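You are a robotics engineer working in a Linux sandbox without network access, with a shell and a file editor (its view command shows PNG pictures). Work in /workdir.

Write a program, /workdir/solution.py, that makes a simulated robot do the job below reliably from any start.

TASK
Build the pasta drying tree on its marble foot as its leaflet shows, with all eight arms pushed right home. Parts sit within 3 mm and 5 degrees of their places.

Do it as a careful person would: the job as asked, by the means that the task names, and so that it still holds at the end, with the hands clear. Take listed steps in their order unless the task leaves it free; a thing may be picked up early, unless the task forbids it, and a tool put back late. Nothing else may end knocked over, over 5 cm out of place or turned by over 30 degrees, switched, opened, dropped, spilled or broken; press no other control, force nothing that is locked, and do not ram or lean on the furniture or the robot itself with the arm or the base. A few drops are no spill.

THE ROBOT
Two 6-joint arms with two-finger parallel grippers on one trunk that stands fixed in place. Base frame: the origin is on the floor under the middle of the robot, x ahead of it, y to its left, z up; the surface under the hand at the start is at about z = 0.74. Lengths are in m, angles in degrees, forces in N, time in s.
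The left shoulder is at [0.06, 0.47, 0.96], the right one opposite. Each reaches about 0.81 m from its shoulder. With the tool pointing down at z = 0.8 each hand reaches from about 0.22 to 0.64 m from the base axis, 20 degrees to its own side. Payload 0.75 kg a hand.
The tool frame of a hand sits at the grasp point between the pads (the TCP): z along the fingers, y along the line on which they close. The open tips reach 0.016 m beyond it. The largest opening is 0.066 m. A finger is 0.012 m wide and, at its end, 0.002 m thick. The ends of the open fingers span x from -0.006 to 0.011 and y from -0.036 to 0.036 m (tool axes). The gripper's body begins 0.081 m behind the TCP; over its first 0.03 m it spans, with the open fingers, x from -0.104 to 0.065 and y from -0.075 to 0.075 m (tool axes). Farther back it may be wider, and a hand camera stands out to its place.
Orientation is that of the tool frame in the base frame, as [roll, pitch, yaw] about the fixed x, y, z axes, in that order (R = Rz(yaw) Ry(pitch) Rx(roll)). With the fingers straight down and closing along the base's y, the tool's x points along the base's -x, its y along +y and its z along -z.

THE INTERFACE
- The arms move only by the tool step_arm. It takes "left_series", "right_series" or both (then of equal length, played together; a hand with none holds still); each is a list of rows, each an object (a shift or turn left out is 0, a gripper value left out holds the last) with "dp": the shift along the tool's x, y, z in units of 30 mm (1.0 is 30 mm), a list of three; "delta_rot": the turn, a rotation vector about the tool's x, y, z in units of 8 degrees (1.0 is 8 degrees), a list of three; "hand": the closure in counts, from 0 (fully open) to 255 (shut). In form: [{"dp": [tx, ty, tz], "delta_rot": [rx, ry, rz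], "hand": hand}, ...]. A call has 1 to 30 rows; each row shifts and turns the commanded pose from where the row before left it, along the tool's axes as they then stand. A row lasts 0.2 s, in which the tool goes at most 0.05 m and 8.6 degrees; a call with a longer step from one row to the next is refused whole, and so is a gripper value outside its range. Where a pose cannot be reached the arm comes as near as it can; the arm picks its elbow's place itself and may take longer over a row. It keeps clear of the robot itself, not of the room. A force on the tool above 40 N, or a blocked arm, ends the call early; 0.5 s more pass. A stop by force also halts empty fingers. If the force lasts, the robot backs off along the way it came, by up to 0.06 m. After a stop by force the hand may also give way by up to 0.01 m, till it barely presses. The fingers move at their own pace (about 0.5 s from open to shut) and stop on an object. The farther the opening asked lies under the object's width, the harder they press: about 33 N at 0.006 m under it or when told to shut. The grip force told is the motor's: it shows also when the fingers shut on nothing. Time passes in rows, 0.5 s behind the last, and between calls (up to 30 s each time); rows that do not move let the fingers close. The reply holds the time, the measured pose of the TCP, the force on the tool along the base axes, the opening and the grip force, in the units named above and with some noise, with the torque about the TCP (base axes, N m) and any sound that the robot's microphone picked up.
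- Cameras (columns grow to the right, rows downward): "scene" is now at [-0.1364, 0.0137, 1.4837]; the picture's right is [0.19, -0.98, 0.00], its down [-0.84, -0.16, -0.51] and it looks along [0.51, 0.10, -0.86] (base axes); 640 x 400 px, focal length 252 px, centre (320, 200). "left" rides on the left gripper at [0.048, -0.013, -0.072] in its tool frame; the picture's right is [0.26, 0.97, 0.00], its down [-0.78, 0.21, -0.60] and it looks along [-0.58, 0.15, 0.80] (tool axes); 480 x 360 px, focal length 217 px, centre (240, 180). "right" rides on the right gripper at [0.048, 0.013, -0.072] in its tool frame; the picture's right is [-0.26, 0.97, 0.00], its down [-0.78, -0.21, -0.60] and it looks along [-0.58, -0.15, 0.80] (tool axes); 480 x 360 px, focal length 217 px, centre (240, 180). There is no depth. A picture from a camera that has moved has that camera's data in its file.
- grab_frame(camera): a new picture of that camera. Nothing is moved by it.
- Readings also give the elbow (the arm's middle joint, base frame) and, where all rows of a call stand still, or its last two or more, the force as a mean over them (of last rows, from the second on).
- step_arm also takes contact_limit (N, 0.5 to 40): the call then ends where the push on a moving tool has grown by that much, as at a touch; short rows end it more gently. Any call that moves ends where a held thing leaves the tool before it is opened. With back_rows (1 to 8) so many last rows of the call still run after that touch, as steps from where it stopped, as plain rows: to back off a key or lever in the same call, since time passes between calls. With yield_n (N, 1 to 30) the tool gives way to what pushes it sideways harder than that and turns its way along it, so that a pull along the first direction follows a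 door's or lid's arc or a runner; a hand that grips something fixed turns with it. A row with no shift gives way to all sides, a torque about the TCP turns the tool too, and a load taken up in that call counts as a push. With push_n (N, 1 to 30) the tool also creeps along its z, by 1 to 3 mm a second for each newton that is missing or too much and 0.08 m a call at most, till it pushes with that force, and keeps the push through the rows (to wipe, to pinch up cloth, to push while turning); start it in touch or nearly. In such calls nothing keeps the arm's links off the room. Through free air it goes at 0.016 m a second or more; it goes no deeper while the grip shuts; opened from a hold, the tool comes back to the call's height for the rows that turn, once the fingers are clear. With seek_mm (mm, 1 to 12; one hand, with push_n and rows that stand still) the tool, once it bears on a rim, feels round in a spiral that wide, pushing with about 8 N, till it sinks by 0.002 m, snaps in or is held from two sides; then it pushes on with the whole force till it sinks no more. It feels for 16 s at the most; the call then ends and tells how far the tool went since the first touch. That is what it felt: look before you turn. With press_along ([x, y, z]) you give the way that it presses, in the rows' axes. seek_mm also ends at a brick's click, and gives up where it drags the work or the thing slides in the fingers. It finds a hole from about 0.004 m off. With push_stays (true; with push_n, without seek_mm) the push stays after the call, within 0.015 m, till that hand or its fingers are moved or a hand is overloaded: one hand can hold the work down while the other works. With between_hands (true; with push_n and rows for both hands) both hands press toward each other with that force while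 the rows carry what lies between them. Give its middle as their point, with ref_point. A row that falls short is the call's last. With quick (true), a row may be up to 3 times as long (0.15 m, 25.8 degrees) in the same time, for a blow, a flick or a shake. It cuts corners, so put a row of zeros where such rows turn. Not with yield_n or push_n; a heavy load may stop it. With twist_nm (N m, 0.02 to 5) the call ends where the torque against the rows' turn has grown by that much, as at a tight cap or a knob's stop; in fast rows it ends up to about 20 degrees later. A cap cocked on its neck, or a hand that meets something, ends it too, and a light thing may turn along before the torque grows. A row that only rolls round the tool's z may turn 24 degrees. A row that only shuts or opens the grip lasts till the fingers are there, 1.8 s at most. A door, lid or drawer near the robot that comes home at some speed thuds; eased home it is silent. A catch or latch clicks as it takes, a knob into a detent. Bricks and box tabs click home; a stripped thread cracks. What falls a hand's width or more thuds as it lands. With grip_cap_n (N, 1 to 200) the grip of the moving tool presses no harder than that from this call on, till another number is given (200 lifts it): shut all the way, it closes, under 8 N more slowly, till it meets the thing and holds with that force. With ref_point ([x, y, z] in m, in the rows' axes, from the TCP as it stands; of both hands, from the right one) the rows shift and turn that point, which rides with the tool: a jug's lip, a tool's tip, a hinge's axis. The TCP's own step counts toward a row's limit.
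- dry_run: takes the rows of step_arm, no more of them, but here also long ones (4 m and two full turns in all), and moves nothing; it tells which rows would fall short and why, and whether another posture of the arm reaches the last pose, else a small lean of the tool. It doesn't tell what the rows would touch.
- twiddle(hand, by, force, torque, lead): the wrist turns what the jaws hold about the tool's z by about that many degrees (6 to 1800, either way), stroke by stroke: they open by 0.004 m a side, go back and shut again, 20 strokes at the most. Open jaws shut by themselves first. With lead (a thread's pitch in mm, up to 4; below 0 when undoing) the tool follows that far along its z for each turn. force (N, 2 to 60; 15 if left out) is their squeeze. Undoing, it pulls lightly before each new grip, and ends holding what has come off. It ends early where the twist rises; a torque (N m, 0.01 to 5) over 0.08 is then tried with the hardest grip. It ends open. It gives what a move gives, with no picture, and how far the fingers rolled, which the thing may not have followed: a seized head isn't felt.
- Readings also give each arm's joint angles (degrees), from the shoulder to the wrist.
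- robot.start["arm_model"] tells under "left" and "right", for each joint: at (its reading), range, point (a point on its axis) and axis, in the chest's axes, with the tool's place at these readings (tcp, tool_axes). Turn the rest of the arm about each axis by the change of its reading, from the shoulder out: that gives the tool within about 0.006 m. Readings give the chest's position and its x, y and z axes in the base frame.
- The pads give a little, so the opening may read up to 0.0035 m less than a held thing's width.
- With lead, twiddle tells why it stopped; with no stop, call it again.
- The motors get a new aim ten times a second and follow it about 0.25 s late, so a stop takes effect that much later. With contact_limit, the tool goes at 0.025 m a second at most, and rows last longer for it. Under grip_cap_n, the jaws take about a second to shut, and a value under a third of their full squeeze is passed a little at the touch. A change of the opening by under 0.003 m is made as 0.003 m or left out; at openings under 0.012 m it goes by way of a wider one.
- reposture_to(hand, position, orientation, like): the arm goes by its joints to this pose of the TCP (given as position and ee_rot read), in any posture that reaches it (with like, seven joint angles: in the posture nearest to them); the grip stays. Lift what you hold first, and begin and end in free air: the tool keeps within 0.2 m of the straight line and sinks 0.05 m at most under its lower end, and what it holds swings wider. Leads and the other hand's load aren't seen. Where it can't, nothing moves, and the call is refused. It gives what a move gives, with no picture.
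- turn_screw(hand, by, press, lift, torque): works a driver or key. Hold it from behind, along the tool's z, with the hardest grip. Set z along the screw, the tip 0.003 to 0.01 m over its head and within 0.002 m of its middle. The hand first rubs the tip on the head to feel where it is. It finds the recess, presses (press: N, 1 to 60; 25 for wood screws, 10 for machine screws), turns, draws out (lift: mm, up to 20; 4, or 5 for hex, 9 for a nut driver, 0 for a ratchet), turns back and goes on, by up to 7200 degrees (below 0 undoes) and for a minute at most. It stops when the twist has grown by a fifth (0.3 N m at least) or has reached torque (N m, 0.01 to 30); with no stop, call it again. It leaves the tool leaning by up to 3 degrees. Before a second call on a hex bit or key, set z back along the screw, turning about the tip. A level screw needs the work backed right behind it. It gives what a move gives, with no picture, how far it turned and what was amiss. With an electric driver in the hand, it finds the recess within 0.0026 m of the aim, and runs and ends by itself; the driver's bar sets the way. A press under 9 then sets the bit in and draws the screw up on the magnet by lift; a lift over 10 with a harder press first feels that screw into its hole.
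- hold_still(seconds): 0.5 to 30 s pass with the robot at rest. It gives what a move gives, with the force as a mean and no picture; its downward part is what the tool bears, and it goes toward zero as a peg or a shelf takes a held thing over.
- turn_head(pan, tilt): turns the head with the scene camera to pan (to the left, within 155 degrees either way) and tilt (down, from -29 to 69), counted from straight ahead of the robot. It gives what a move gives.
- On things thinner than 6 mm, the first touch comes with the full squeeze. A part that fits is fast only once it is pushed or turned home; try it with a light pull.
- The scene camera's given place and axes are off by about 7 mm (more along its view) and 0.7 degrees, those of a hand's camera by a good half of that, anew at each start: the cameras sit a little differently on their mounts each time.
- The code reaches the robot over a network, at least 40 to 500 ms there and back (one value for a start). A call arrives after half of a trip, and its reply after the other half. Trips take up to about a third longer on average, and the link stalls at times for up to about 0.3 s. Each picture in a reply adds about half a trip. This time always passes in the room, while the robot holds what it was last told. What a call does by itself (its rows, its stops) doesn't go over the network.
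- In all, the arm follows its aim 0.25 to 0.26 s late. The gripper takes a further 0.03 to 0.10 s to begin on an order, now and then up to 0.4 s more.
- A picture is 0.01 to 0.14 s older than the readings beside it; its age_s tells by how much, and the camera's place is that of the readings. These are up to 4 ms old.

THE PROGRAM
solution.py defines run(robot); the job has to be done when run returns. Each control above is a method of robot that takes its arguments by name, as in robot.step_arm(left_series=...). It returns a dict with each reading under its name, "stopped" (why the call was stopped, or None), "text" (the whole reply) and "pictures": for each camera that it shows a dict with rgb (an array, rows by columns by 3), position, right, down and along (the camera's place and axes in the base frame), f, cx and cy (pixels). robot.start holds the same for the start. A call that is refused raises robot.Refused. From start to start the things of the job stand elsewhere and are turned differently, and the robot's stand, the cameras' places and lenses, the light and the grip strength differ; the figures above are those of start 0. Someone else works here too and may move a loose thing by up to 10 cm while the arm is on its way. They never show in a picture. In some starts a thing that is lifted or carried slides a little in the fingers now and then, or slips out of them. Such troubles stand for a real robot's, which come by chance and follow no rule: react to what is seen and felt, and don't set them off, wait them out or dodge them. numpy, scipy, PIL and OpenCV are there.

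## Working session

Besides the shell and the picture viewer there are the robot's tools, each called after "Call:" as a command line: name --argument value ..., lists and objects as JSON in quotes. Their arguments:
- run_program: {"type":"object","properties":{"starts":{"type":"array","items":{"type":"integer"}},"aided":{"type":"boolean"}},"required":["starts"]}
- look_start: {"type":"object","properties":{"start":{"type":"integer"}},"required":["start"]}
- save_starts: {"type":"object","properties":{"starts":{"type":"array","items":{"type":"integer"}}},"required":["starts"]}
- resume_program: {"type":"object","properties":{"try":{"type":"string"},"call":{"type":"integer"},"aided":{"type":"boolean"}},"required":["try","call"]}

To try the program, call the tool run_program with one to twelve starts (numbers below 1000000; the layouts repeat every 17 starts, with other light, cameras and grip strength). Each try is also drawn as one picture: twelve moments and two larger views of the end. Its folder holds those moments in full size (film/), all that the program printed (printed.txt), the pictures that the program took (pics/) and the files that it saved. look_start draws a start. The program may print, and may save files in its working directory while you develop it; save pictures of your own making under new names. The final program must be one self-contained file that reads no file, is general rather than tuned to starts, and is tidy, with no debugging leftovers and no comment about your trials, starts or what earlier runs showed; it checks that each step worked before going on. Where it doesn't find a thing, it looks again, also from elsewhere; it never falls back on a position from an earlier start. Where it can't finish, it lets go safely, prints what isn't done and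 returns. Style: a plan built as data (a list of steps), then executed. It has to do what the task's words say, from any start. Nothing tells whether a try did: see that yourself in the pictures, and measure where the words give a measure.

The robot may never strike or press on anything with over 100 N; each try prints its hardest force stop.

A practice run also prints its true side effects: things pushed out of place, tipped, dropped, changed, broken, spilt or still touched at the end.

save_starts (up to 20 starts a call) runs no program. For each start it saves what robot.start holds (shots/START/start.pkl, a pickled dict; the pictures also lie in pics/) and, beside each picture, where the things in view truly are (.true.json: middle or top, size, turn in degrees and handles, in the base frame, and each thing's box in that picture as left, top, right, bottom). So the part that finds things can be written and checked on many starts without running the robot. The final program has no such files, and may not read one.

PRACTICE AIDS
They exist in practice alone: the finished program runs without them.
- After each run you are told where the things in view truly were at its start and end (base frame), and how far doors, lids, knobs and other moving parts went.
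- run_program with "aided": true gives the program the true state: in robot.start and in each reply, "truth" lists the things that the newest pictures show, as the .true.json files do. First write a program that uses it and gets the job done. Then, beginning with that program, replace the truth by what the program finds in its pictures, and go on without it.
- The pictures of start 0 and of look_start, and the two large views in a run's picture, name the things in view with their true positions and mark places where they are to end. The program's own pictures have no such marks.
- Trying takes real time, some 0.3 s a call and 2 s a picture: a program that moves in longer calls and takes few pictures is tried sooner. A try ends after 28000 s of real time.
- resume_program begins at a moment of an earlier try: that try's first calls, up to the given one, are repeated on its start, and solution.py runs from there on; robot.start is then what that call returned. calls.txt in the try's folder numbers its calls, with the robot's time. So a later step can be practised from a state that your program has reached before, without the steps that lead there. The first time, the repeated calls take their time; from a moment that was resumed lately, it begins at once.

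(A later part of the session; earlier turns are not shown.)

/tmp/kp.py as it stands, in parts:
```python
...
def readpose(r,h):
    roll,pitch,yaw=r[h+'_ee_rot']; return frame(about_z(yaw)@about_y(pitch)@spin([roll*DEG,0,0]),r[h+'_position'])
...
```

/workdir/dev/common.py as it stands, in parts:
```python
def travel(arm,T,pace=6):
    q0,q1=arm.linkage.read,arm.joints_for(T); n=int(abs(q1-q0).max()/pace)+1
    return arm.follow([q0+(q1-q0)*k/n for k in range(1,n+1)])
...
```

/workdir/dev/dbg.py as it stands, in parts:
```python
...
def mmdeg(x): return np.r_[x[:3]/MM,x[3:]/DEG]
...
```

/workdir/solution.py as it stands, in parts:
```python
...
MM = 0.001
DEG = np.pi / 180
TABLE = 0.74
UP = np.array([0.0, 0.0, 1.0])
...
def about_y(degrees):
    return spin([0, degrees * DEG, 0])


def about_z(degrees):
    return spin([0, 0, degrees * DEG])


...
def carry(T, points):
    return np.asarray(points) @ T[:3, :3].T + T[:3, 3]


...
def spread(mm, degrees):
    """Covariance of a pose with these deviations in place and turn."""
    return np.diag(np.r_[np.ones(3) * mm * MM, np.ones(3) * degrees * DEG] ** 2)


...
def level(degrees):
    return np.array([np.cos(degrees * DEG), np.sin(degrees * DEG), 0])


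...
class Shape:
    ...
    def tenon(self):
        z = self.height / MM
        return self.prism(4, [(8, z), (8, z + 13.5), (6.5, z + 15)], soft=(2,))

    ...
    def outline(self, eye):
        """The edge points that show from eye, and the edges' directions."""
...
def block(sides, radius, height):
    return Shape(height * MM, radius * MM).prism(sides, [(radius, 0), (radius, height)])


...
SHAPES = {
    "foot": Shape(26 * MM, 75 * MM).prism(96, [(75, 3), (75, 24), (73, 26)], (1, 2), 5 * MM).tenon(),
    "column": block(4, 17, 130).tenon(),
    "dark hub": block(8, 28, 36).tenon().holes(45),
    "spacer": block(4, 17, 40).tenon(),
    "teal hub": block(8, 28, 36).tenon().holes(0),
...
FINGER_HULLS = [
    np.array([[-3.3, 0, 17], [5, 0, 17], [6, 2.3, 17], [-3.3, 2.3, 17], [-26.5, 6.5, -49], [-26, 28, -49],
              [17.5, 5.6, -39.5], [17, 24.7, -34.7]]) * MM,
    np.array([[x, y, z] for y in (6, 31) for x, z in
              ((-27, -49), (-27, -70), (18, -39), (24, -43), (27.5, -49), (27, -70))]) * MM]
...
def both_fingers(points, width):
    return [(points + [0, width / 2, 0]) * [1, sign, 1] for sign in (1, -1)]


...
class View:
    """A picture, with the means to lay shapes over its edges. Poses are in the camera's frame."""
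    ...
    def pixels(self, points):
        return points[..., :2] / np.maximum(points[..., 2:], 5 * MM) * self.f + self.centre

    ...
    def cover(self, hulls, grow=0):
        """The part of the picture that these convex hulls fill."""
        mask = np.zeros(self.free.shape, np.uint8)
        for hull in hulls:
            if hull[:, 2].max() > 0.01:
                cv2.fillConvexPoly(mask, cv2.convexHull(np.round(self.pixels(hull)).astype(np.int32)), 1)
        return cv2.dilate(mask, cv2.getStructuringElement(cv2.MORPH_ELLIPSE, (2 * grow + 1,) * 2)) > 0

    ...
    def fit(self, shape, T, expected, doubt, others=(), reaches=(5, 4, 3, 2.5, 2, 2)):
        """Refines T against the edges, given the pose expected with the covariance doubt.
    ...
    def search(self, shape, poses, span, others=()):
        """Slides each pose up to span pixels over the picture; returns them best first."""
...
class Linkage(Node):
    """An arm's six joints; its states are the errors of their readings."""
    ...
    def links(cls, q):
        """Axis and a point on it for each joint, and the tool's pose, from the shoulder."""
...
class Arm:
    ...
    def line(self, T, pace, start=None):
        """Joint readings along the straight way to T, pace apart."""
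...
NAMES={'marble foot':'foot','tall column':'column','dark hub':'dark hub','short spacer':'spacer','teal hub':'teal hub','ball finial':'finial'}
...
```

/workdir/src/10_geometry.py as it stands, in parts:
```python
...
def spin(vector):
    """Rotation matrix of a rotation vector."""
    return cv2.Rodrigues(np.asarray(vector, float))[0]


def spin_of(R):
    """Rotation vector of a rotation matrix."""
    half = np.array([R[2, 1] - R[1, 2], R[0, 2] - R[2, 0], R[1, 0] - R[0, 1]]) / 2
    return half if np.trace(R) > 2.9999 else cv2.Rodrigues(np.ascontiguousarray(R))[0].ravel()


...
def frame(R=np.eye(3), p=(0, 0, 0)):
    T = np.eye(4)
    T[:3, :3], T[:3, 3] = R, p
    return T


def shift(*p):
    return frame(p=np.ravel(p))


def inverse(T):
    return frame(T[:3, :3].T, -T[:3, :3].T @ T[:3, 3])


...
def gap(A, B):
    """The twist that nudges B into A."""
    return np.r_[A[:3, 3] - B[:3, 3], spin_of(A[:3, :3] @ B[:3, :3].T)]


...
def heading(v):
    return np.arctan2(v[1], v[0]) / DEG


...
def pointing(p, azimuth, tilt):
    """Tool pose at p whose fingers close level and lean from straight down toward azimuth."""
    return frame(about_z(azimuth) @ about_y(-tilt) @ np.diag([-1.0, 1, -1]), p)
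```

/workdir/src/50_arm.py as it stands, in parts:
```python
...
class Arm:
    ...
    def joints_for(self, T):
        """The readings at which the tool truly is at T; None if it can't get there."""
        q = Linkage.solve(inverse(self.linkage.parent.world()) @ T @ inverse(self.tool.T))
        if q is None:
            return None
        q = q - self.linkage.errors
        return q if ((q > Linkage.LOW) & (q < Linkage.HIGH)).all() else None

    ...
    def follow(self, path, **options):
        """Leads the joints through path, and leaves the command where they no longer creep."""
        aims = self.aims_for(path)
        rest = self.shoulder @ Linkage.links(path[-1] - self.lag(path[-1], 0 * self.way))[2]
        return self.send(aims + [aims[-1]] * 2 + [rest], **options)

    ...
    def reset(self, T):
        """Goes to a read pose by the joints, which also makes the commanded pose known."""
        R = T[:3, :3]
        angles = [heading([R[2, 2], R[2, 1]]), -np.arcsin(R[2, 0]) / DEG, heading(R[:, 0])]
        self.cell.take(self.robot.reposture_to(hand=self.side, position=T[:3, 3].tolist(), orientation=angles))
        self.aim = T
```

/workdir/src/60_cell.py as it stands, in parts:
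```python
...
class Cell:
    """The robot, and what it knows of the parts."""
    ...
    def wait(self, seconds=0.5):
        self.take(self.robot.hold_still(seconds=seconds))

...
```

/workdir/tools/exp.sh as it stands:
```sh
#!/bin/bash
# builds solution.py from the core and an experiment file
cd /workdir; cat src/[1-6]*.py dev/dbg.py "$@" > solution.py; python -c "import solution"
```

View /workdir/pics/m.png

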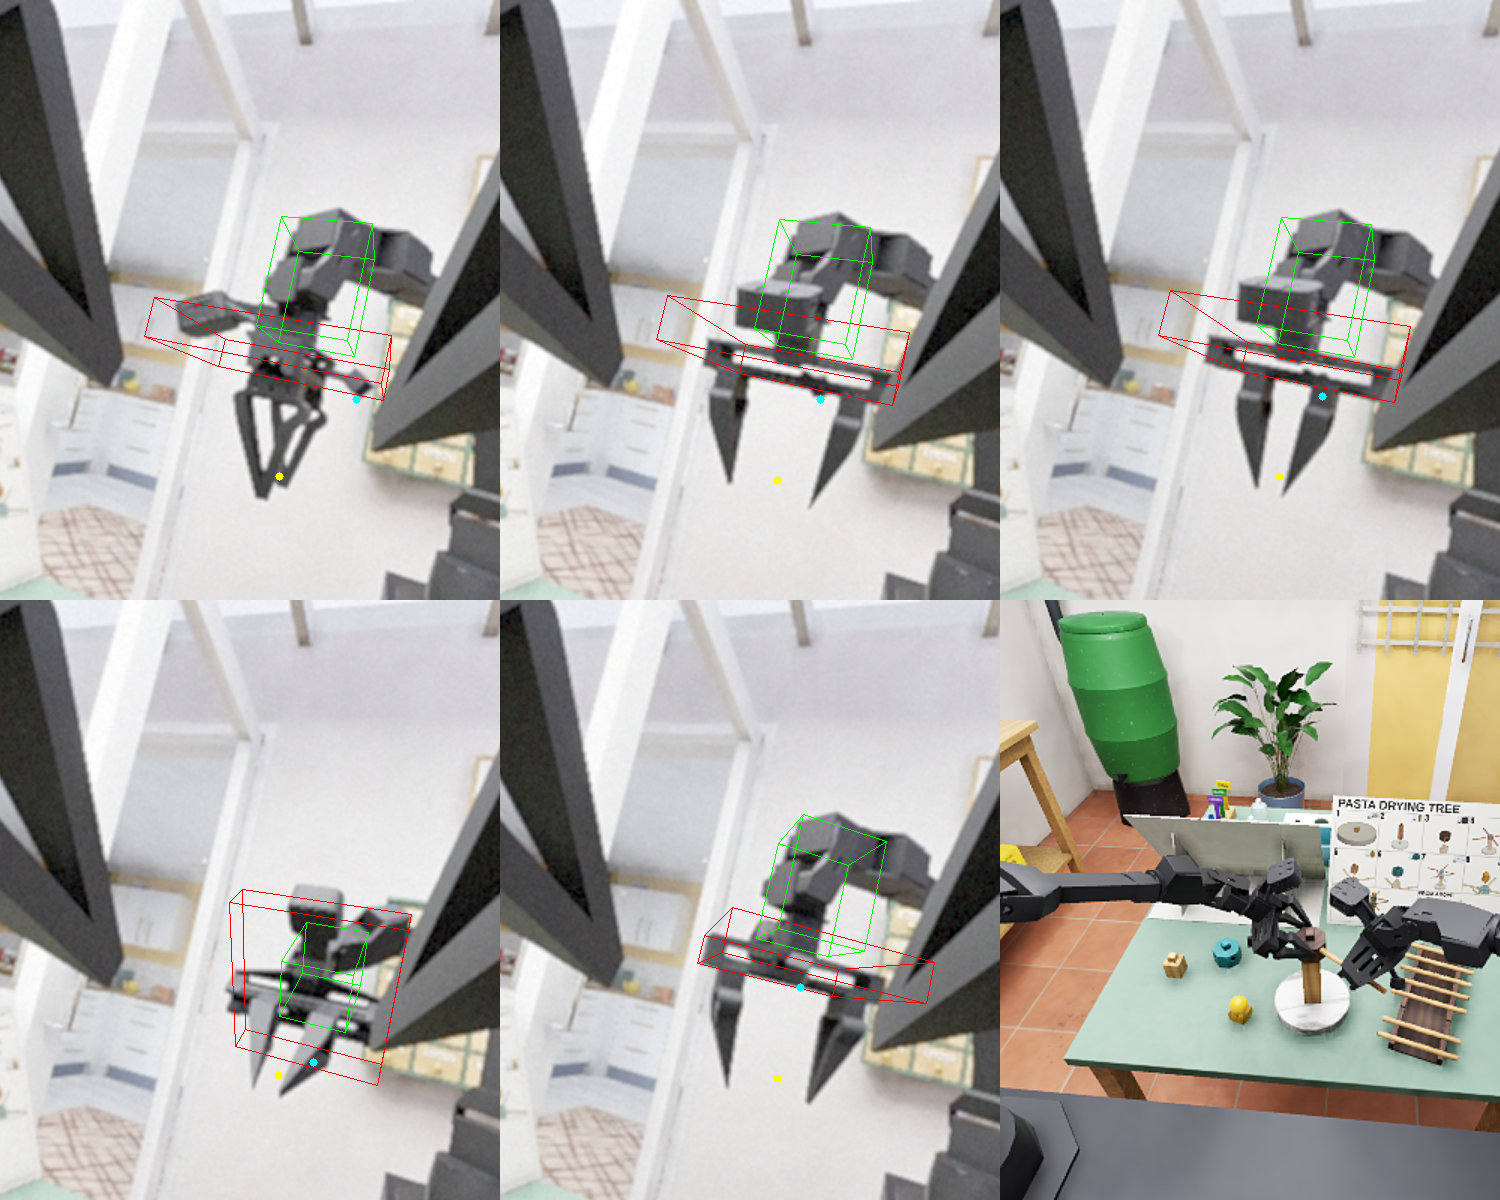

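```bash
cd /workdir; cat > dev/e8.py <<'E'
def run(robot):
    cell=Cell(robot); rng=np.random.default_rng(int(abs(cell.left.read[0,3])*1e4)); out=[]
    for a in cell.arms: a.reset(pointing([0.25,0.45*a.sign,1.08],0,0))
    for a in cell.arms:
        n=0
        while n<14:
            p=np.array([rng.uniform(0.25,0.46),a.sign*rng.uniform(-0.08,0.4),rng.uniform(0.93,1.02)]); T=pointing(p,heading(p-a.shoulder[:3,3])+rng.uniform(-50,50),rng.uniform(15,50))
            q=a.joints_for(T)
            if q is None or q[2]<45 or q[4]<20 or abs(q[3])>90: continue
            n+=1; travel(a,T); 
            for size in (2,0.7,0.7,0.25,0.25):
                q0=a.linkage.read; q=q0+rng.choice([-1,1],6)*rng.uniform(0.3,1,6)*size
                m=1+int(size); a.follow([q0+(q-q0)*k/m for k in range(1,m+1)]); r1=a.linkage.read; cell.wait(0.5)
                out.append((a.side,size,q0,q,r1,a.linkage.read))
        travel(a,pointing([0.25,0.45*a.sign,1.08],0,0))
    pickle.dump(out,open('hy.pkl','wb'))
E
tools/exp.sh dev/common.py dev/e8.py
```

```text
(no output)
```

Call:
run_program --starts '[9,10]'

```text
start 9: the program ran to its end; ended at 479 s after 312 calls; force stops 0; side effects: none; picture: runs/014_start9/film.png
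truly, at the start (base frame, m): marble foot middle [0.528, -0.201, 0.76], turned 156.0 degrees; tall column middle [0.541, -0.041, 0.812], turned -84.0 degrees; dark hub middle [0.578, 0.095, 0.765], turned -117.0 degrees; short spacer middle [0.43, 0.268, 0.767], turned -32.0 degrees; teal hub middle [0.46, 0.118, 0.765], turned -74.0 degrees; ball finial middle [0.635, 0.296, 0.766], turned 76.0 degrees; drying arm middle [0.365, -0.41, 0.761], turned 0.0 degrees; drying arm middle [0.4, -0.411, 0.761], turned 0.0 degrees; drying arm middle [0.435, -0.412, 0.761], turned 0.0 degrees; drying arm middle [0.47, -0.413, 0.761], turned 0.0 degrees; drying arm middle [0.505, -0.415, 0.761], turned 0.0 degrees; drying arm middle [0.54, -0.416, 0.761], turned 0.0 degrees; drying arm middle [0.575, -0.417, 0.761], turned 0.0 degrees; drying arm middle [0.61, -0.418, 0.761], turned 0.0 degrees; arm rest middle [0.488, -0.414, 0.75], turned -92.0 degrees; leaflet middle [0.799, -0.32, 0.873], turned -90.0 degrees
truly, at the end (base frame, m): marble foot middle [0.528, -0.201, 0.76], turned 156.0 degrees; tall column middle [0.541, -0.041, 0.812], turned -84.0 degrees; dark hub middle [0.578, 0.095, 0.765], turned -117.0 degrees; short spacer middle [0.43, 0.268, 0.767], turned -32.0 degrees; teal hub middle [0.46, 0.118, 0.765], turned -74.0 degrees; ball finial middle [0.635, 0.296, 0.766], turned 76.0 degrees; drying arm middle [0.365, -0.41, 0.761], turned 0.0 degrees; drying arm middle [0.4, -0.411, 0.761], turned 0.0 degrees; drying arm middle [0.435, -0.412, 0.761], turned 0.0 degrees; drying arm middle [0.47, -0.413, 0.761], turned 0.0 degrees; drying arm middle [0.505, -0.415, 0.761], turned 0.0 degrees; drying arm middle [0.54, -0.416, 0.761], turned 0.0 degrees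; drying arm middle [0.575, -0.417, 0.761], turned 0.0 degrees; drying arm middle [0.61, -0.418, 0.761], turned 0.0 degrees; arm rest middle [0.488, -0.414, 0.75], turned -92.0 degrees

start 10: the program ran to its end; ended at 499 s after 312 calls; force stops 0; side effects: none; picture: runs/014_start10/film.png
truly, at the start (base frame, m): marble foot middle [0.592, 0.084, 0.76], turned 7.0 degrees; tall column middle [0.539, 0.215, 0.812], turned -3.0 degrees; dark hub middle [0.43, 0.099, 0.765], turned -98.0 degrees; short spacer middle [0.591, 0.31, 0.767], turned -44.0 degrees; teal hub middle [0.686, 0.382, 0.765], turned 150.0 degrees; ball finial middle [0.488, 0.406, 0.766], turned 172.0 degrees; drying arm middle [0.457, -0.254, 0.761], turned 0.0 degrees; drying arm middle [0.491, -0.262, 0.761], turned 0.0 degrees; drying arm middle [0.525, -0.269, 0.761], turned 0.0 degrees; drying arm middle [0.559, -0.276, 0.761], turned 0.0 degrees; drying arm middle [0.594, -0.283, 0.761], turned 0.0 degrees; drying arm middle [0.628, -0.29, 0.761], turned 0.0 degrees; drying arm middle [0.662, -0.297, 0.761], turned 0.0 degrees; drying arm middle [0.696, -0.304, 0.761], turned 0.0 degrees
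truly, at the end (base frame, m): marble foot middle [0.592, 0.084, 0.76], turned 7.0 degrees; tall column middle [0.539, 0.215, 0.812], turned -3.0 degrees; dark hub middle [0.43, 0.099, 0.765], turned -98.0 degrees; short spacer middle [0.591, 0.31, 0.767], turned -44.0 degrees; teal hub middle [0.686, 0.382, 0.765], turned 150.0 degrees; ball finial middle [0.488, 0.406, 0.766], turned 172.0 degrees; drying arm middle [0.457, -0.254, 0.761], turned 0.0 degrees; drying arm middle [0.491, -0.262, 0.761], turned 0.0 degrees; drying arm middle [0.525, -0.269, 0.761], turned 0.0 degrees; drying arm middle [0.559, -0.276, 0.761], turned 0.0 degrees; drying arm middle [0.594, -0.283, 0.761], turned 0.0 degrees; drying arm middle [0.628, -0.29, 0.761], turned 0.0 degrees; drying arm middle [0.662, -0.297, 0.761], turned 0.0 degrees; drying arm middle [0.696, -0.304, 0.761], turned 0.0 degrees
```

```bash
cd /workdir; cat > /tmp/hy.py <<'E'
import sys; sys.path.insert(0,'.')
from solution import *
import glob
np.set_printoptions(precision=2)
allD=[]
for f in sorted(glob.glob('runs/014*/hy.pkl')):
    D=pickle.load(open(f,'rb')); allD+=D
    for h in('left','right'):
        E=np.array([np.r_[d[5]-d[3],np.sign(d[3]-d[2])] for d in D if d[0]==h]); print(f,h,'mean',E[:,:6].mean(0),'over',(E[:,:6]*E[:,6:]).mean(0),'sd',E[:,:6].std(0))
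D=allD
for size in(2,0.7,0.25):
    E=np.array([np.r_[d[5]-d[3],np.sign(d[3]-d[2]),d[5]-d[4]] for d in D if d[1]==size]); print(size,'over',(E[:,:6]*E[:,6:12]).mean(0),'sd',E[:,:6].std(0),'late',(E[:,12:]*E[:,6:12]).mean(0),E[:,12:].std(0))
Q=np.array([d[3] for d in D]);S=np.array([np.sign(d[3]-d[2]) for d in D]);E=np.array([d[5]-d[3] for d in D])
load=np.sin(Q[:,1]*DEG+0.2)+0.6*np.sin((Q[:,1]+Q[:,2])*DEG); lean=np.array([Linkage.links(q)[2][:3,2]@level(q[0]) for q in Q])
for j in range(6):
    A=np.c_[np.ones(len(Q)),load,lean,np.sin(Q[:,3]*DEG),S[:,j],S[:,j]*load,S[:,j]*lean]; k=np.linalg.lstsq(A,E[:,j],rcond=None)[0]; r=A@k-E[:,j]
    r5=r.reshape(-1,5); print(j,k,'res %.3f within %.3f'%(r.std(),(r5-r5.mean(1,keepdims=True)).std()*1.12))
E
python /tmp/hy.py
```

```text
runs/014_start10/hy.pkl left mean [-0.04  0.06 -0.16  0.04  0.14 -0.02] over [-0.02  0.   -0.03  0.03  0.03  0.06] sd [0.1  0.12 0.13 0.17 0.15 0.23]
runs/014_start10/hy.pkl right mean [-0.11  0.06 -0.06  0.13 -0.01 -0.24] over [-0.01 -0.13 -0.02 -0.02  0.05 -0.  ] sd [0.12 0.21 0.19 0.33 0.2  0.35]
runs/014_start9/hy.pkl left mean [-0.   -0.09  0.17  0.12 -0.16 -0.04] over [-0.02  0.03  0.03 -0.05  0.01  0.01] sd [0.12 0.15 0.2  0.37 0.17 0.42]
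runs/014_start9/hy.pkl right mean [ 0.04  0.07 -0.01 -0.07 -0.07  0.05] over [-0.02 -0.1  -0.06  0.06  0.03  0.04] sd [0.11 0.18 0.2  0.3  0.18 0.34]
2 over [-0.01 -0.08 -0.04  0.03  0.04 -0.06] sd [0.13 0.22 0.22 0.26 0.2  0.29] late [-0.    0.    0.01 -0.   -0.   -0.01] [0.03 0.03 0.05 0.08 0.09 0.09]
0.7 over [-0.01 -0.07 -0.03 -0.02  0.03  0.01] sd [0.13 0.19 0.24 0.34 0.21 0.4 ] late [ 0.    0.    0.01 -0.02  0.01  0.  ] [0.03 0.02 0.06 0.12 0.08 0.12]
0.25 over [-0.02 -0.02 -0.    0.02  0.02  0.08] sd [0.13 0.14 0.2  0.31 0.21 0.36] late [-0.    0.   -0.   -0.   -0.01 -0.  ] [0.03 0.03 0.06 0.13 0.09 0.13]
0 [-0.08  0.03  0.08 -0.01  0.02 -0.01 -0.06] res 0.125 within 0.090
1 [ 0.04 -0.04  0.03 -0.02  0.03 -0.06 -0.08] res 0.172 within 0.135
2 [-0.13  0.06  0.16  0.06 -0.06  0.04  0.02] res 0.216 within 0.139
3 [ 0.04  0.    0.02  0.22  0.04  0.03 -0.11] res 0.293 within 0.228
4 [-0.   -0.03  0.01 -0.01  0.03 -0.05  0.1 ] res 0.203 within 0.147
5 [-0.02 -0.   -0.1  -0.12 -0.03  0.06  0.05] res 0.354 within 0.270
```

```bash
cd /workdir; cat > /tmp/kp4.py <<'E'
exec(open('/tmp/kp.py').read().split("for f in glob")[0])
np.set_printoptions(precision=2)
for f in sorted(glob.glob('runs/00[45]*/log.pkl')):
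    L=pickle.load(open(f,'rb'))
    for h,s in(('left',1),('right',-1)):
        A=[];B=[];C_=[];Tm=[]
        right,down=[0.256*s,0.9667,0],[-0.7756,0.2055*s,-0.5968]; M=frame(spin(spin_of(np.c_[right,down,np.cross(right,down)])),[0.048,-0.013*s,-0.0725]); sh=shift(0.06,0.47*s,0.96)
        for e in L:
            if 'pic' in e and e['cam']==h:
                p=e['pic']; C=frame(spin(spin_of(np.c_[p['right'],p['down'],p['along']])),p['position'])@inverse(M); j=e['r'][h+'_joint angles']; j=np.array(j[:2]+j[3:])*([-1,1,1,-1,1,-1] if s>0 else 1)
                J=sh@Linkage.links(j)[2]; R=readpose(e['r'],h)
                A.append(mmdeg(gap(R,J)));B.append(mmdeg(gap(C,J)));C_.append(mmdeg(gap(C,R)));Tm.append(e['r']['t'])
        if len(A)>5: print(f,h,'read-J',np.std(A,0),'cam-J',np.std(B,0),'cam-read',np.std(C_,0))
        if 'start2' in f and h=='left':
            for t,a,b in zip(Tm,A,B): print(t,a,b)
E
python /tmp/kp4.py
```

```text
runs/004_start0/log.pkl left read-J [0.22 0.22 0.31 0.05 0.05 0.04] cam-J [0.42 0.41 0.49 0.14 0.08 0.13] cam-read [0.35 0.36 0.47 0.11 0.07 0.13]
runs/005_start1/log.pkl left read-J [0.27 0.17 0.29 0.05 0.05 0.07] cam-J [0.48 0.55 0.4  0.08 0.12 0.1 ] cam-read [0.54 0.55 0.22 0.08 0.11 0.07]
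runs/005_start1/log.pkl right read-J [0.28 0.25 0.32 0.05 0.07 0.06] cam-J [0.66 0.81 1.17 0.21 0.12 0.11] cam-read [0.52 0.71 1.2  0.23 0.11 0.14]
runs/005_start2/log.pkl left read-J [0.24 0.24 0.29 0.05 0.06 0.06] cam-J [0.35 0.73 0.47 0.08 0.09 0.12] cam-read [0.31 0.74 0.28 0.07 0.07 0.1 ]
14.6 [-0.48  0.07  0.15  0.02  0.04  0.04] [ 1.34  0.39 -0.5   0.12  0.08 -0.03]
18.1 [ 0.01  0.13  0.66 -0.08 -0.09 -0.03] [ 1.35 -1.48  1.17 -0.05 -0.17 -0.01]
22.7 [-0.52 -0.27  0.14 -0.07  0.1  -0.04] [ 0.62  0.22 -0.32 -0.1  -0.01 -0.01]
27.0 [-0.67  0.39 -0.18  0.03  0.04  0.03] [ 0.55 -1.78 -0.47  0.02 -0.03  0.01]
30.5 [-0.44  0.42  0.13  0.04  0.05  0.09] [ 1.47  0.87 -0.    0.11  0.05  0.09]
33.6 [ 0.    0.38  0.23 -0.01 -0.07  0.04] [ 0.72 -0.82 -0.01  0.   -0.19 -0.05]
35.7 [-0.13  0.24  0.66 -0.03 -0.03  0.12] [ 1.83 -1.37  0.75 -0.08  0.02  0.22]
38.6 [-0.01  0.44  0.16 -0.01 -0.03  0.11] [ 1.47  1.13  0.05 -0.2  -0.1   0.1 ]
42.5 [-0.05  0.19  0.5   0.07 -0.08  0.05] [1.58 0.03 0.48 0.12 0.06 0.37]
46.2 [-0.41  0.64  0.08  0.03  0.02  0.06] [ 1.12 -0.28 -0.3   0.12 -0.05 -0.11]
49.4 [-0.3   0.75 -0.15  0.04 -0.01  0.15] [ 0.78  0.38 -0.08  0.03 -0.1   0.23]
52.3 [-0.17  0.18  0.23 -0.07 -0.1   0.  ] [ 1.8  -1.21  0.59 -0.03 -0.16 -0.13]
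54.9 [-0.05  0.52  0.68 -0.07 -0.1   0.06] [ 1.29 -0.66  0.6   0.06 -0.19  0.09]
56.8 [ 0.24  0.38  0.54  0.04 -0.12  0.  ] [ 1.35 -0.01  0.59  0.1  -0.3   0.06]
62.5 [-0.49  0.18  0.42  0.02  0.01 -0.01] [ 1.09 -0.42 -0.13  0.03 -0.03 -0.04]
64.5 [-0.54  0.49  0.31 -0.1   0.04  0.08] [ 1.13 -0.2  -0.21 -0.03  0.02  0.03]
66.4 [-0.51 -0.2   0.61 -0.05 -0.09 -0.07] [ 0.84 -0.52  0.25  0.02 -0.14 -0.08]
68.3 [-0.1   0.42 -0.23 -0.02  0.02  0.01] [ 1.23  0.11 -0.55  0.06 -0.05  0.03]
70.5 [-0.37  0.25 -0.25  0.03  0.02  0.05] [ 1.02 -0.07 -0.48  0.06 -0.07  0.  ]
72.3 [-0.45  0.31 -0.02 -0.01  0.   -0.05] [ 0.93  0.02 -0.33  0.05 -0.06 -0.01]
74.4 [-0.48  0.26  0.22 -0.06 -0.02  0.01] [ 0.85  0.01 -0.12  0.01 -0.07  0.  ]
runs/005_start2/log.pkl right read-J [0.27 0.28 0.35 0.05 0.05 0.06] cam-J [0.27 0.51 0.62 0.1  0.06 0.09] cam-read [0.28 0.38 0.44 0.09 0.06 0.09]
runs/005_start3/log.pkl left read-J [0.2  0.21 0.3  0.05 0.06 0.05] cam-J [0.26 0.77 0.43 0.07 0.06 0.06] cam-read [0.22 0.74 0.31 0.07 0.08 0.06]
runs/005_start3/log.pkl right read-J [0.23 0.27 0.32 0.06 0.04 0.05] cam-J [0.66 0.59 0.87 0.15 0.14 0.12] cam-read [0.59 0.45 0.83 0.14 0.13 0.11]
runs/005_start6/log.pkl left read-J [0.3  0.29 0.35 0.08 0.07 0.05] cam-J [0.5  0.55 0.5  0.11 0.08 0.11] cam-read [0.41 0.47 0.36 0.08 0.06 0.09]
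runs/005_start6/log.pkl right read-J [0.17 0.21 0.37 0.06 0.05 0.04] cam-J [0.53 0.53 0.38 0.1  0.1  0.09] cam-read [0.48 0.48 0.27 0.09 0.09 0.1 ]
```

```bash
cd /workdir; cat > /tmp/hy2.py <<'E'
exec(open('/tmp/hy.py').read().split("allD=[]")[0])
D=pickle.load(open('runs/014_start9/hy.pkl','rb'))
for j in (0,1,2):
  print('joint',j)
  for i in range(0,40,5):
    print('  '.join('%6.2f %5.2f>%5.2f|'%(d[3][j],d[3][j]-d[2][j],d[5][j]-d[3][j]) for d in D[i:i+5]))
D+=pickle.load(open('runs/014_start10/hy.pkl','rb'))
E=np.array([d[5]-d[3] for d in D]).reshape(-1,5,6); E=(E-E.mean(1,keepdims=True)); 
print(np.corrcoef(E.reshape(-1,6).T))
E=np.array([d[5]-d[3] for d in D]); Q=np.array([d[5] for d in D])
for lag in (1,2,3,5,10,20): print(lag,[round(float(np.corrcoef(E[lag:,j],E[:-lag,j])[0,1]),2) for j in range(6)])
X=[]
for d in D: X.append(mmdeg(gap(Linkage.links(d[5])[2],Linkage.links(d[3])[2])))
X=np.array(X).reshape(-1,5,6); print((X-X.mean(1,keepdims=True)).reshape(-1,6).std(0)*1.12)
E
python /tmp/hy2.py
```

```text
joint 0
-40.78  1.78>-0.09|  -41.17 -0.30> 0.15|  -40.63  0.38> 0.16|  -40.25  0.22> 0.08|  -40.03  0.15>-0.04|
-47.02  1.34>-0.02|  -46.62  0.41> 0.14|  -45.93  0.55> 0.08|  -46.07 -0.22> 0.16|  -45.99 -0.08> 0.13|
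-56.90  0.79> 0.10|  -57.30 -0.51> 0.10|  -57.81 -0.61> 0.08|  -57.51  0.22> 0.01|  -57.37  0.13> 0.06|
-46.28 -1.00>-0.02|  -46.07  0.23>-0.05|  -45.79  0.32>-0.19|  -45.78  0.19>-0.15|  -46.03 -0.10>-0.06|
-14.97 -1.87> 0.28|  -14.01  0.68> 0.16|  -14.53 -0.68> 0.36|  -13.96  0.21> 0.09|  -14.07 -0.20> 0.05|
-27.29  1.29>-0.06|  -27.84 -0.49>-0.12|  -27.73  0.23>-0.08|  -27.97 -0.16>-0.01|  -27.84  0.13>-0.14|
-36.99 -1.47> 0.10|  -36.30  0.59>-0.03|  -35.76  0.57> 0.07|  -35.61  0.08> 0.15|  -35.35  0.12>-0.02|
-48.70  0.91>-0.01|  -49.41 -0.70> 0.07|  -48.74  0.60>-0.03|  -48.60  0.18> 0.22|  -48.59 -0.22> 0.14|
joint 1
  4.65  0.76>-0.18|    4.05 -0.42>-0.00|    3.66 -0.38>-0.17|    3.31 -0.18> 0.05|    3.19 -0.17>-0.28|
-22.87 -1.21>-0.23|  -22.47  0.63>-0.25|  -22.06  0.66>-0.11|  -22.32 -0.15>-0.24|  -22.47  0.08>-0.11|
  2.05  1.24> 0.23|    2.52  0.24> 0.09|    2.23 -0.38>-0.07|    2.05 -0.10> 0.04|    2.17  0.08>-0.02|
  6.59  1.80> 0.03|    6.25 -0.37>-0.01|    5.84 -0.41> 0.20|    6.15  0.11>-0.06|    6.24  0.15>-0.05|
  1.17 -1.52> 0.05|    1.57  0.34> 0.28|    1.27 -0.57> 0.08|    1.20 -0.15>-0.14|    0.90 -0.16> 0.01|
 -5.81 -1.07>-0.01|   -5.50  0.32> 0.11|   -6.07 -0.68>-0.25|   -6.52 -0.21>-0.27|   -7.03 -0.24>-0.13|
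-34.61 -1.20>-0.47|  -34.79  0.30>-0.20|  -34.73  0.26>-0.28|  -34.80  0.21>-0.14|  -34.82  0.12>-0.05|
 14.04  0.72>-0.38|   14.31  0.66>-0.31|   13.31 -0.69>-0.25|   13.27  0.21>-0.23|   12.92 -0.13>-0.24|
joint 2
110.29  0.90>-0.01|  110.86  0.58>-0.10|  111.07  0.31> 0.07|  110.90 -0.25>-0.19|  110.54 -0.17> 0.14|
128.90 -1.49> 0.18|  129.63  0.55> 0.19|  130.46  0.64> 0.13|  130.67  0.08> 0.09|  130.57 -0.19> 0.08|
104.92 -1.29>-0.07|  104.46 -0.39> 0.04|  104.76  0.26> 0.04|  104.95  0.15> 0.13|  105.28  0.21> 0.07|
117.26 -1.86> 0.06|  117.95  0.63>-0.00|  117.51 -0.43>-0.38|  117.33  0.19>-0.03|  117.14 -0.15>-0.02|
112.34 -1.44> 0.10|  112.13 -0.31>-0.04|  111.67 -0.42>-0.18|  111.74  0.25>-0.01|  111.54 -0.18>-0.16|
113.74  1.08>-0.10|  113.37 -0.27> 0.08|  114.03  0.57> 0.18|  113.99 -0.22> 0.22|  114.29  0.08> 0.01|
154.40  1.87> 0.06|  154.86  0.41> 0.15|  154.57 -0.45> 0.17|  154.98  0.24> 0.00|  154.76 -0.22>-0.01|
 85.12 -1.47> 0.64|   86.15  0.39> 0.34|   85.93 -0.57> 0.22|   86.32  0.18> 0.70|   86.90 -0.12> 0.38|
[[ 1.    0.01  0.01 -0.35 -0.14  0.47]
 [ 0.01  1.   -0.56  0.04  0.16  0.  ]
 [ 0.01 -0.56  1.   -0.02 -0.45  0.06]
 [-0.35  0.04 -0.02  1.    0.01 -0.85]
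 [-0.14  0.16 -0.45  0.01  1.   -0.06]
 [ 0.47  0.    0.06 -0.85 -0.06  1.  ]]
1 [0.47, 0.33, 0.59, 0.41, 0.45, 0.39]
2 [0.36, 0.25, 0.49, 0.39, 0.44, 0.41]
3 [0.34, 0.17, 0.43, 0.2, 0.42, 0.23]
5 [0.1, 0.13, 0.33, 0.04, 0.34, 0.11]
10 [0.24, 0.15, 0.26, 0.17, 0.18, 0.21]
20 [0.14, 0.05, 0.28, -0.12, 0.32, -0.06]
[0.58 0.57 0.96 0.14 0.14 0.13]
```

```bash
cd /workdir; ls runs/011_start2/pics | grep left.png; cat > /tmp/hole.py <<'E'
import sys; sys.path.insert(0,'.')
import solution as S
from solution import *
import glob
from PIL import Image
st=pickle.load(open('runs/011_start2/held.pkl','rb')); N=st['nodes']
cam=N[4]['T']
fs=sorted(glob.glob('runs/011_start2/pics/*left.png')); ims=[]
for f,back in zip(fs[:3],(0.07,0.02,0)):
    v=View(dict(rgb=np.array(Image.open(f))[:,:,:3],f=217.4,cx=240,cy=180))
    w=0.066 if back else 0.056
    v.free&=~v.cover([carry(inverse(cam),s) for h in FINGER_HULLS for s in both_fingers(h,w)],3)
    T=inverse(cam)@inverse(pointing(UP*0.026,0,50)@shift(-0.002,0,-0.010-back))
    sh=block(8,28,36).tenon(); T=v.search(sh,[T],10)[0]; T,share,*_=v.fit(sh,T,T,spread(3,3)); print(f,share)
    for a in (135,225):
        out=level(a); side=np.cross(UP,out); g=np.mgrid[38:-2:-0.1,-14:14:0.1]*MM
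        P=out*0.028+g[0][...,None]*UP+g[1][...,None]*side; u=v.pixels(carry(T,P)).astype(np.float32)
        im=cv2.remap(v.rgb[:,:,::-1].copy(),u,None,cv2.INTER_CUBIC); im=(255*(im/255.)**0.5).astype(np.uint8)
        cv2.circle(im,(140,130),54,(0,0,255),1); cv2.line(im,(0,20),(280,20),(0,255,0),1);cv2.line(im,(0,380),(280,380),(0,255,0),1); ims.append(im)
cv2.imwrite('pics/m.png',np.hstack(ims))
E
python /tmp/hole.py
```

```text
281_left.png
290_left.png
295_left.png
322_left.png
327_left.png
332_left.png
337_left.png
342_left.png
347_left.png
352_left.png
357_left.png
362_left.png
369_left.png
runs/011_start2/pics/281_left.png 0.9201680672268907
runs/011_start2/pics/290_left.png 0.7923728813559322
runs/011_start2/pics/295_left.png 0.7757575757575758
```

View /workdir/pics/m.png

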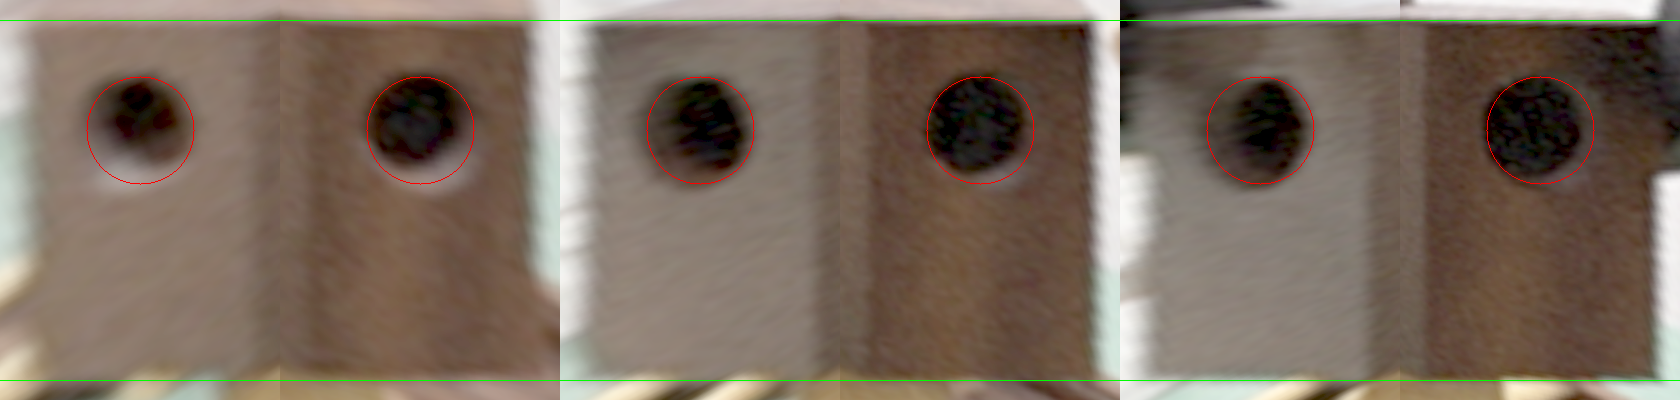

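```bash
cd /workdir; cat > dev/data.py <<'E'
import pickle,json,glob
def layout(s):
    th={}
    for f in glob.glob(f'/workdir/shots/{s}/pics/*.true.json'):
        for t in json.load(open(f))['things']: th[(t['name'],tuple(t['centre']))]=t
    return list(th.values())
def pictures():
    for s in range(17):
        d=pickle.load(open(f'/workdir/shots/{s}/start.pkl','rb'))
        for c in('scene','left','right'): yield s,c,d['pictures'][c]
    for f in sorted(glob.glob('/workdir/runs/00[45]*/log.pkl')):
        s=int(f.split('start')[1].split('/')[0])
        for e in pickle.load(open(f,'rb')):
            if 'pic' in e: yield s,e['cam'],e['pic']
E
cat > /tmp/col.py <<'E'
import sys; sys.path.insert(0,'.'); sys.path.insert(0,'dev')
from solution import *
from data import *
np.set_printoptions(precision=2)
out={}; tabs=[]
for s,c,p in pictures():
    v=View(p); C=inverse(frame(spin(spin_of(np.c_[p['right'],p['down'],p['along']])),p['position']))
    L=np.log(cv2.GaussianBlur(p['rgb'].astype(np.float32),(0,0),0.7)+10); F=np.dstack([L[...,0]-L[...,1],L[...,2]-L[...,1],L[...,1]])
    m=(F[...,0]<-0.08)&(F[...,0]>-0.45)&(F[...,1]<0.08)&(F[...,1]>-0.25)&(F[...,2]>4.6)
    if m.mean()<0.03: continue
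    ref=np.median(F[m],0); tabs.append(ref); F=F-ref
    out.setdefault('table',[]).append(F[m][::97])
    if c!='scene': v.free&=p['rgb'].max(2)>0
    for t in layout(s):
        if t['name'] in NAMES: sh=SHAPES[NAMES[t['name']]]; T=frame(about_z(t['yaw']),t['centre'][:2]+[TABLE]); n=NAMES[t['name']]
        elif t['name']=='drying arm':
            rk=[r for r in layout(s) if r['name']=='arm rest']
            if not rk: continue
            sh=SHAPES['arm']; T=frame(about_z(rk[0]['yaw'])@about_y(90),t['centre']); n='arm'
            if c!='scene' or t['centre'][0]>0.4: continue
        else: continue
        T=C@T
        if T[2,3]<0.08: continue
        r=v.search(sh,[T],6 if c=='scene' else 22)
        if not r: continue
        T,share,cnt,*_=v.fit(sh,r[0],T,spread(15,2))
        if share<0.75 or cnt<0.6*len(sh.outline(inverse(T)[:3,3])[0]): continue
        mk=cv2.erode(v.cover([carry(T,h) for h in sh.hulls]).astype(np.uint8),np.ones((3,3)))>0
        if mk.sum()>10: X=F[mk]; out.setdefault(n,[]).append(X[np.random.randint(len(X),size=150)])
print('table refs',np.percentile(tabs,[0,5,50,95,100],axis=0))
im=np.full((500,1400,3),255,np.uint8); cols=dict(table=(0,200,0),foot=(200,0,200),column=(0,120,255),spacer=(0,0,255),arm=(120,120,255),finial=(0,200,200)); cols['dark hub']=(0,0,0); cols['teal hub']=(255,100,0)
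for n,X in out.items():
    k=len(X); X=np.vstack(X); print(n,k,np.percentile(X,[5,50,95],axis=0).T.tolist().__repr__()[:0],np.percentile(X,[5,50,95],axis=0).T.ravel())
    for a,b,l in X[np.random.randint(len(X),size=3000)]:
        cv2.circle(im,(int(450+a*200),int(120-b*150)),1,cols[n],-1); cv2.circle(im,(int(1150+a*200),int(100-l*130)),1,cols[n],-1)
for x in(450,1150): 
    for k in range(-4,3): cv2.line(im,(x+100*k,0),(x+100*k,500),(200,200,200),1)
for k in range(-1,6): cv2.line(im,(0,120+75*k),(700,120+75*k),(200,200,200),1); cv2.line(im,(700,100+65*k),(1400,100+65*k),(200,200,200),1)
cv2.imwrite('pics/m.png',im); pickle.dump(out,open('/tmp/col.pkl','wb'))
E
python /tmp/col.py
```

```text
table refs [[-0.22 -0.21  5.02]
 [-0.2  -0.14  5.22]
 [-0.12 -0.06  5.34]
 [-0.09 -0.04  5.44]
 [-0.09 -0.03  5.5 ]]
table 201  [-0.05 -0.    0.02 -0.04  0.    0.02 -0.3   0.    0.06]
foot 147  [ 0.09  0.12  0.18  0.01  0.06  0.11 -0.34  0.17  0.25]
column 101  [ 0.2   0.32  0.43 -0.48 -0.38 -0.12 -0.73 -0.36  0.06]
dark hub 84  [ 0.13  0.33  0.47 -0.31 -0.08  0.02 -1.93 -0.72 -0.31]
spacer 100  [ 0.16  0.29  0.41 -0.49 -0.31 -0.09 -0.86 -0.37  0.1 ]
teal hub 104  [-0.91 -0.45 -0.25  0.01  0.1   0.14 -1.17 -0.19  0.02]
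finial 67  [ 0.15  0.29  0.45 -1.52 -1.02 -0.4  -0.82 -0.19  0.16]
arm 62  [ 0.16  0.23  0.31 -0.23 -0.16 -0.1  -0.18 -0.01  0.1 ]
```

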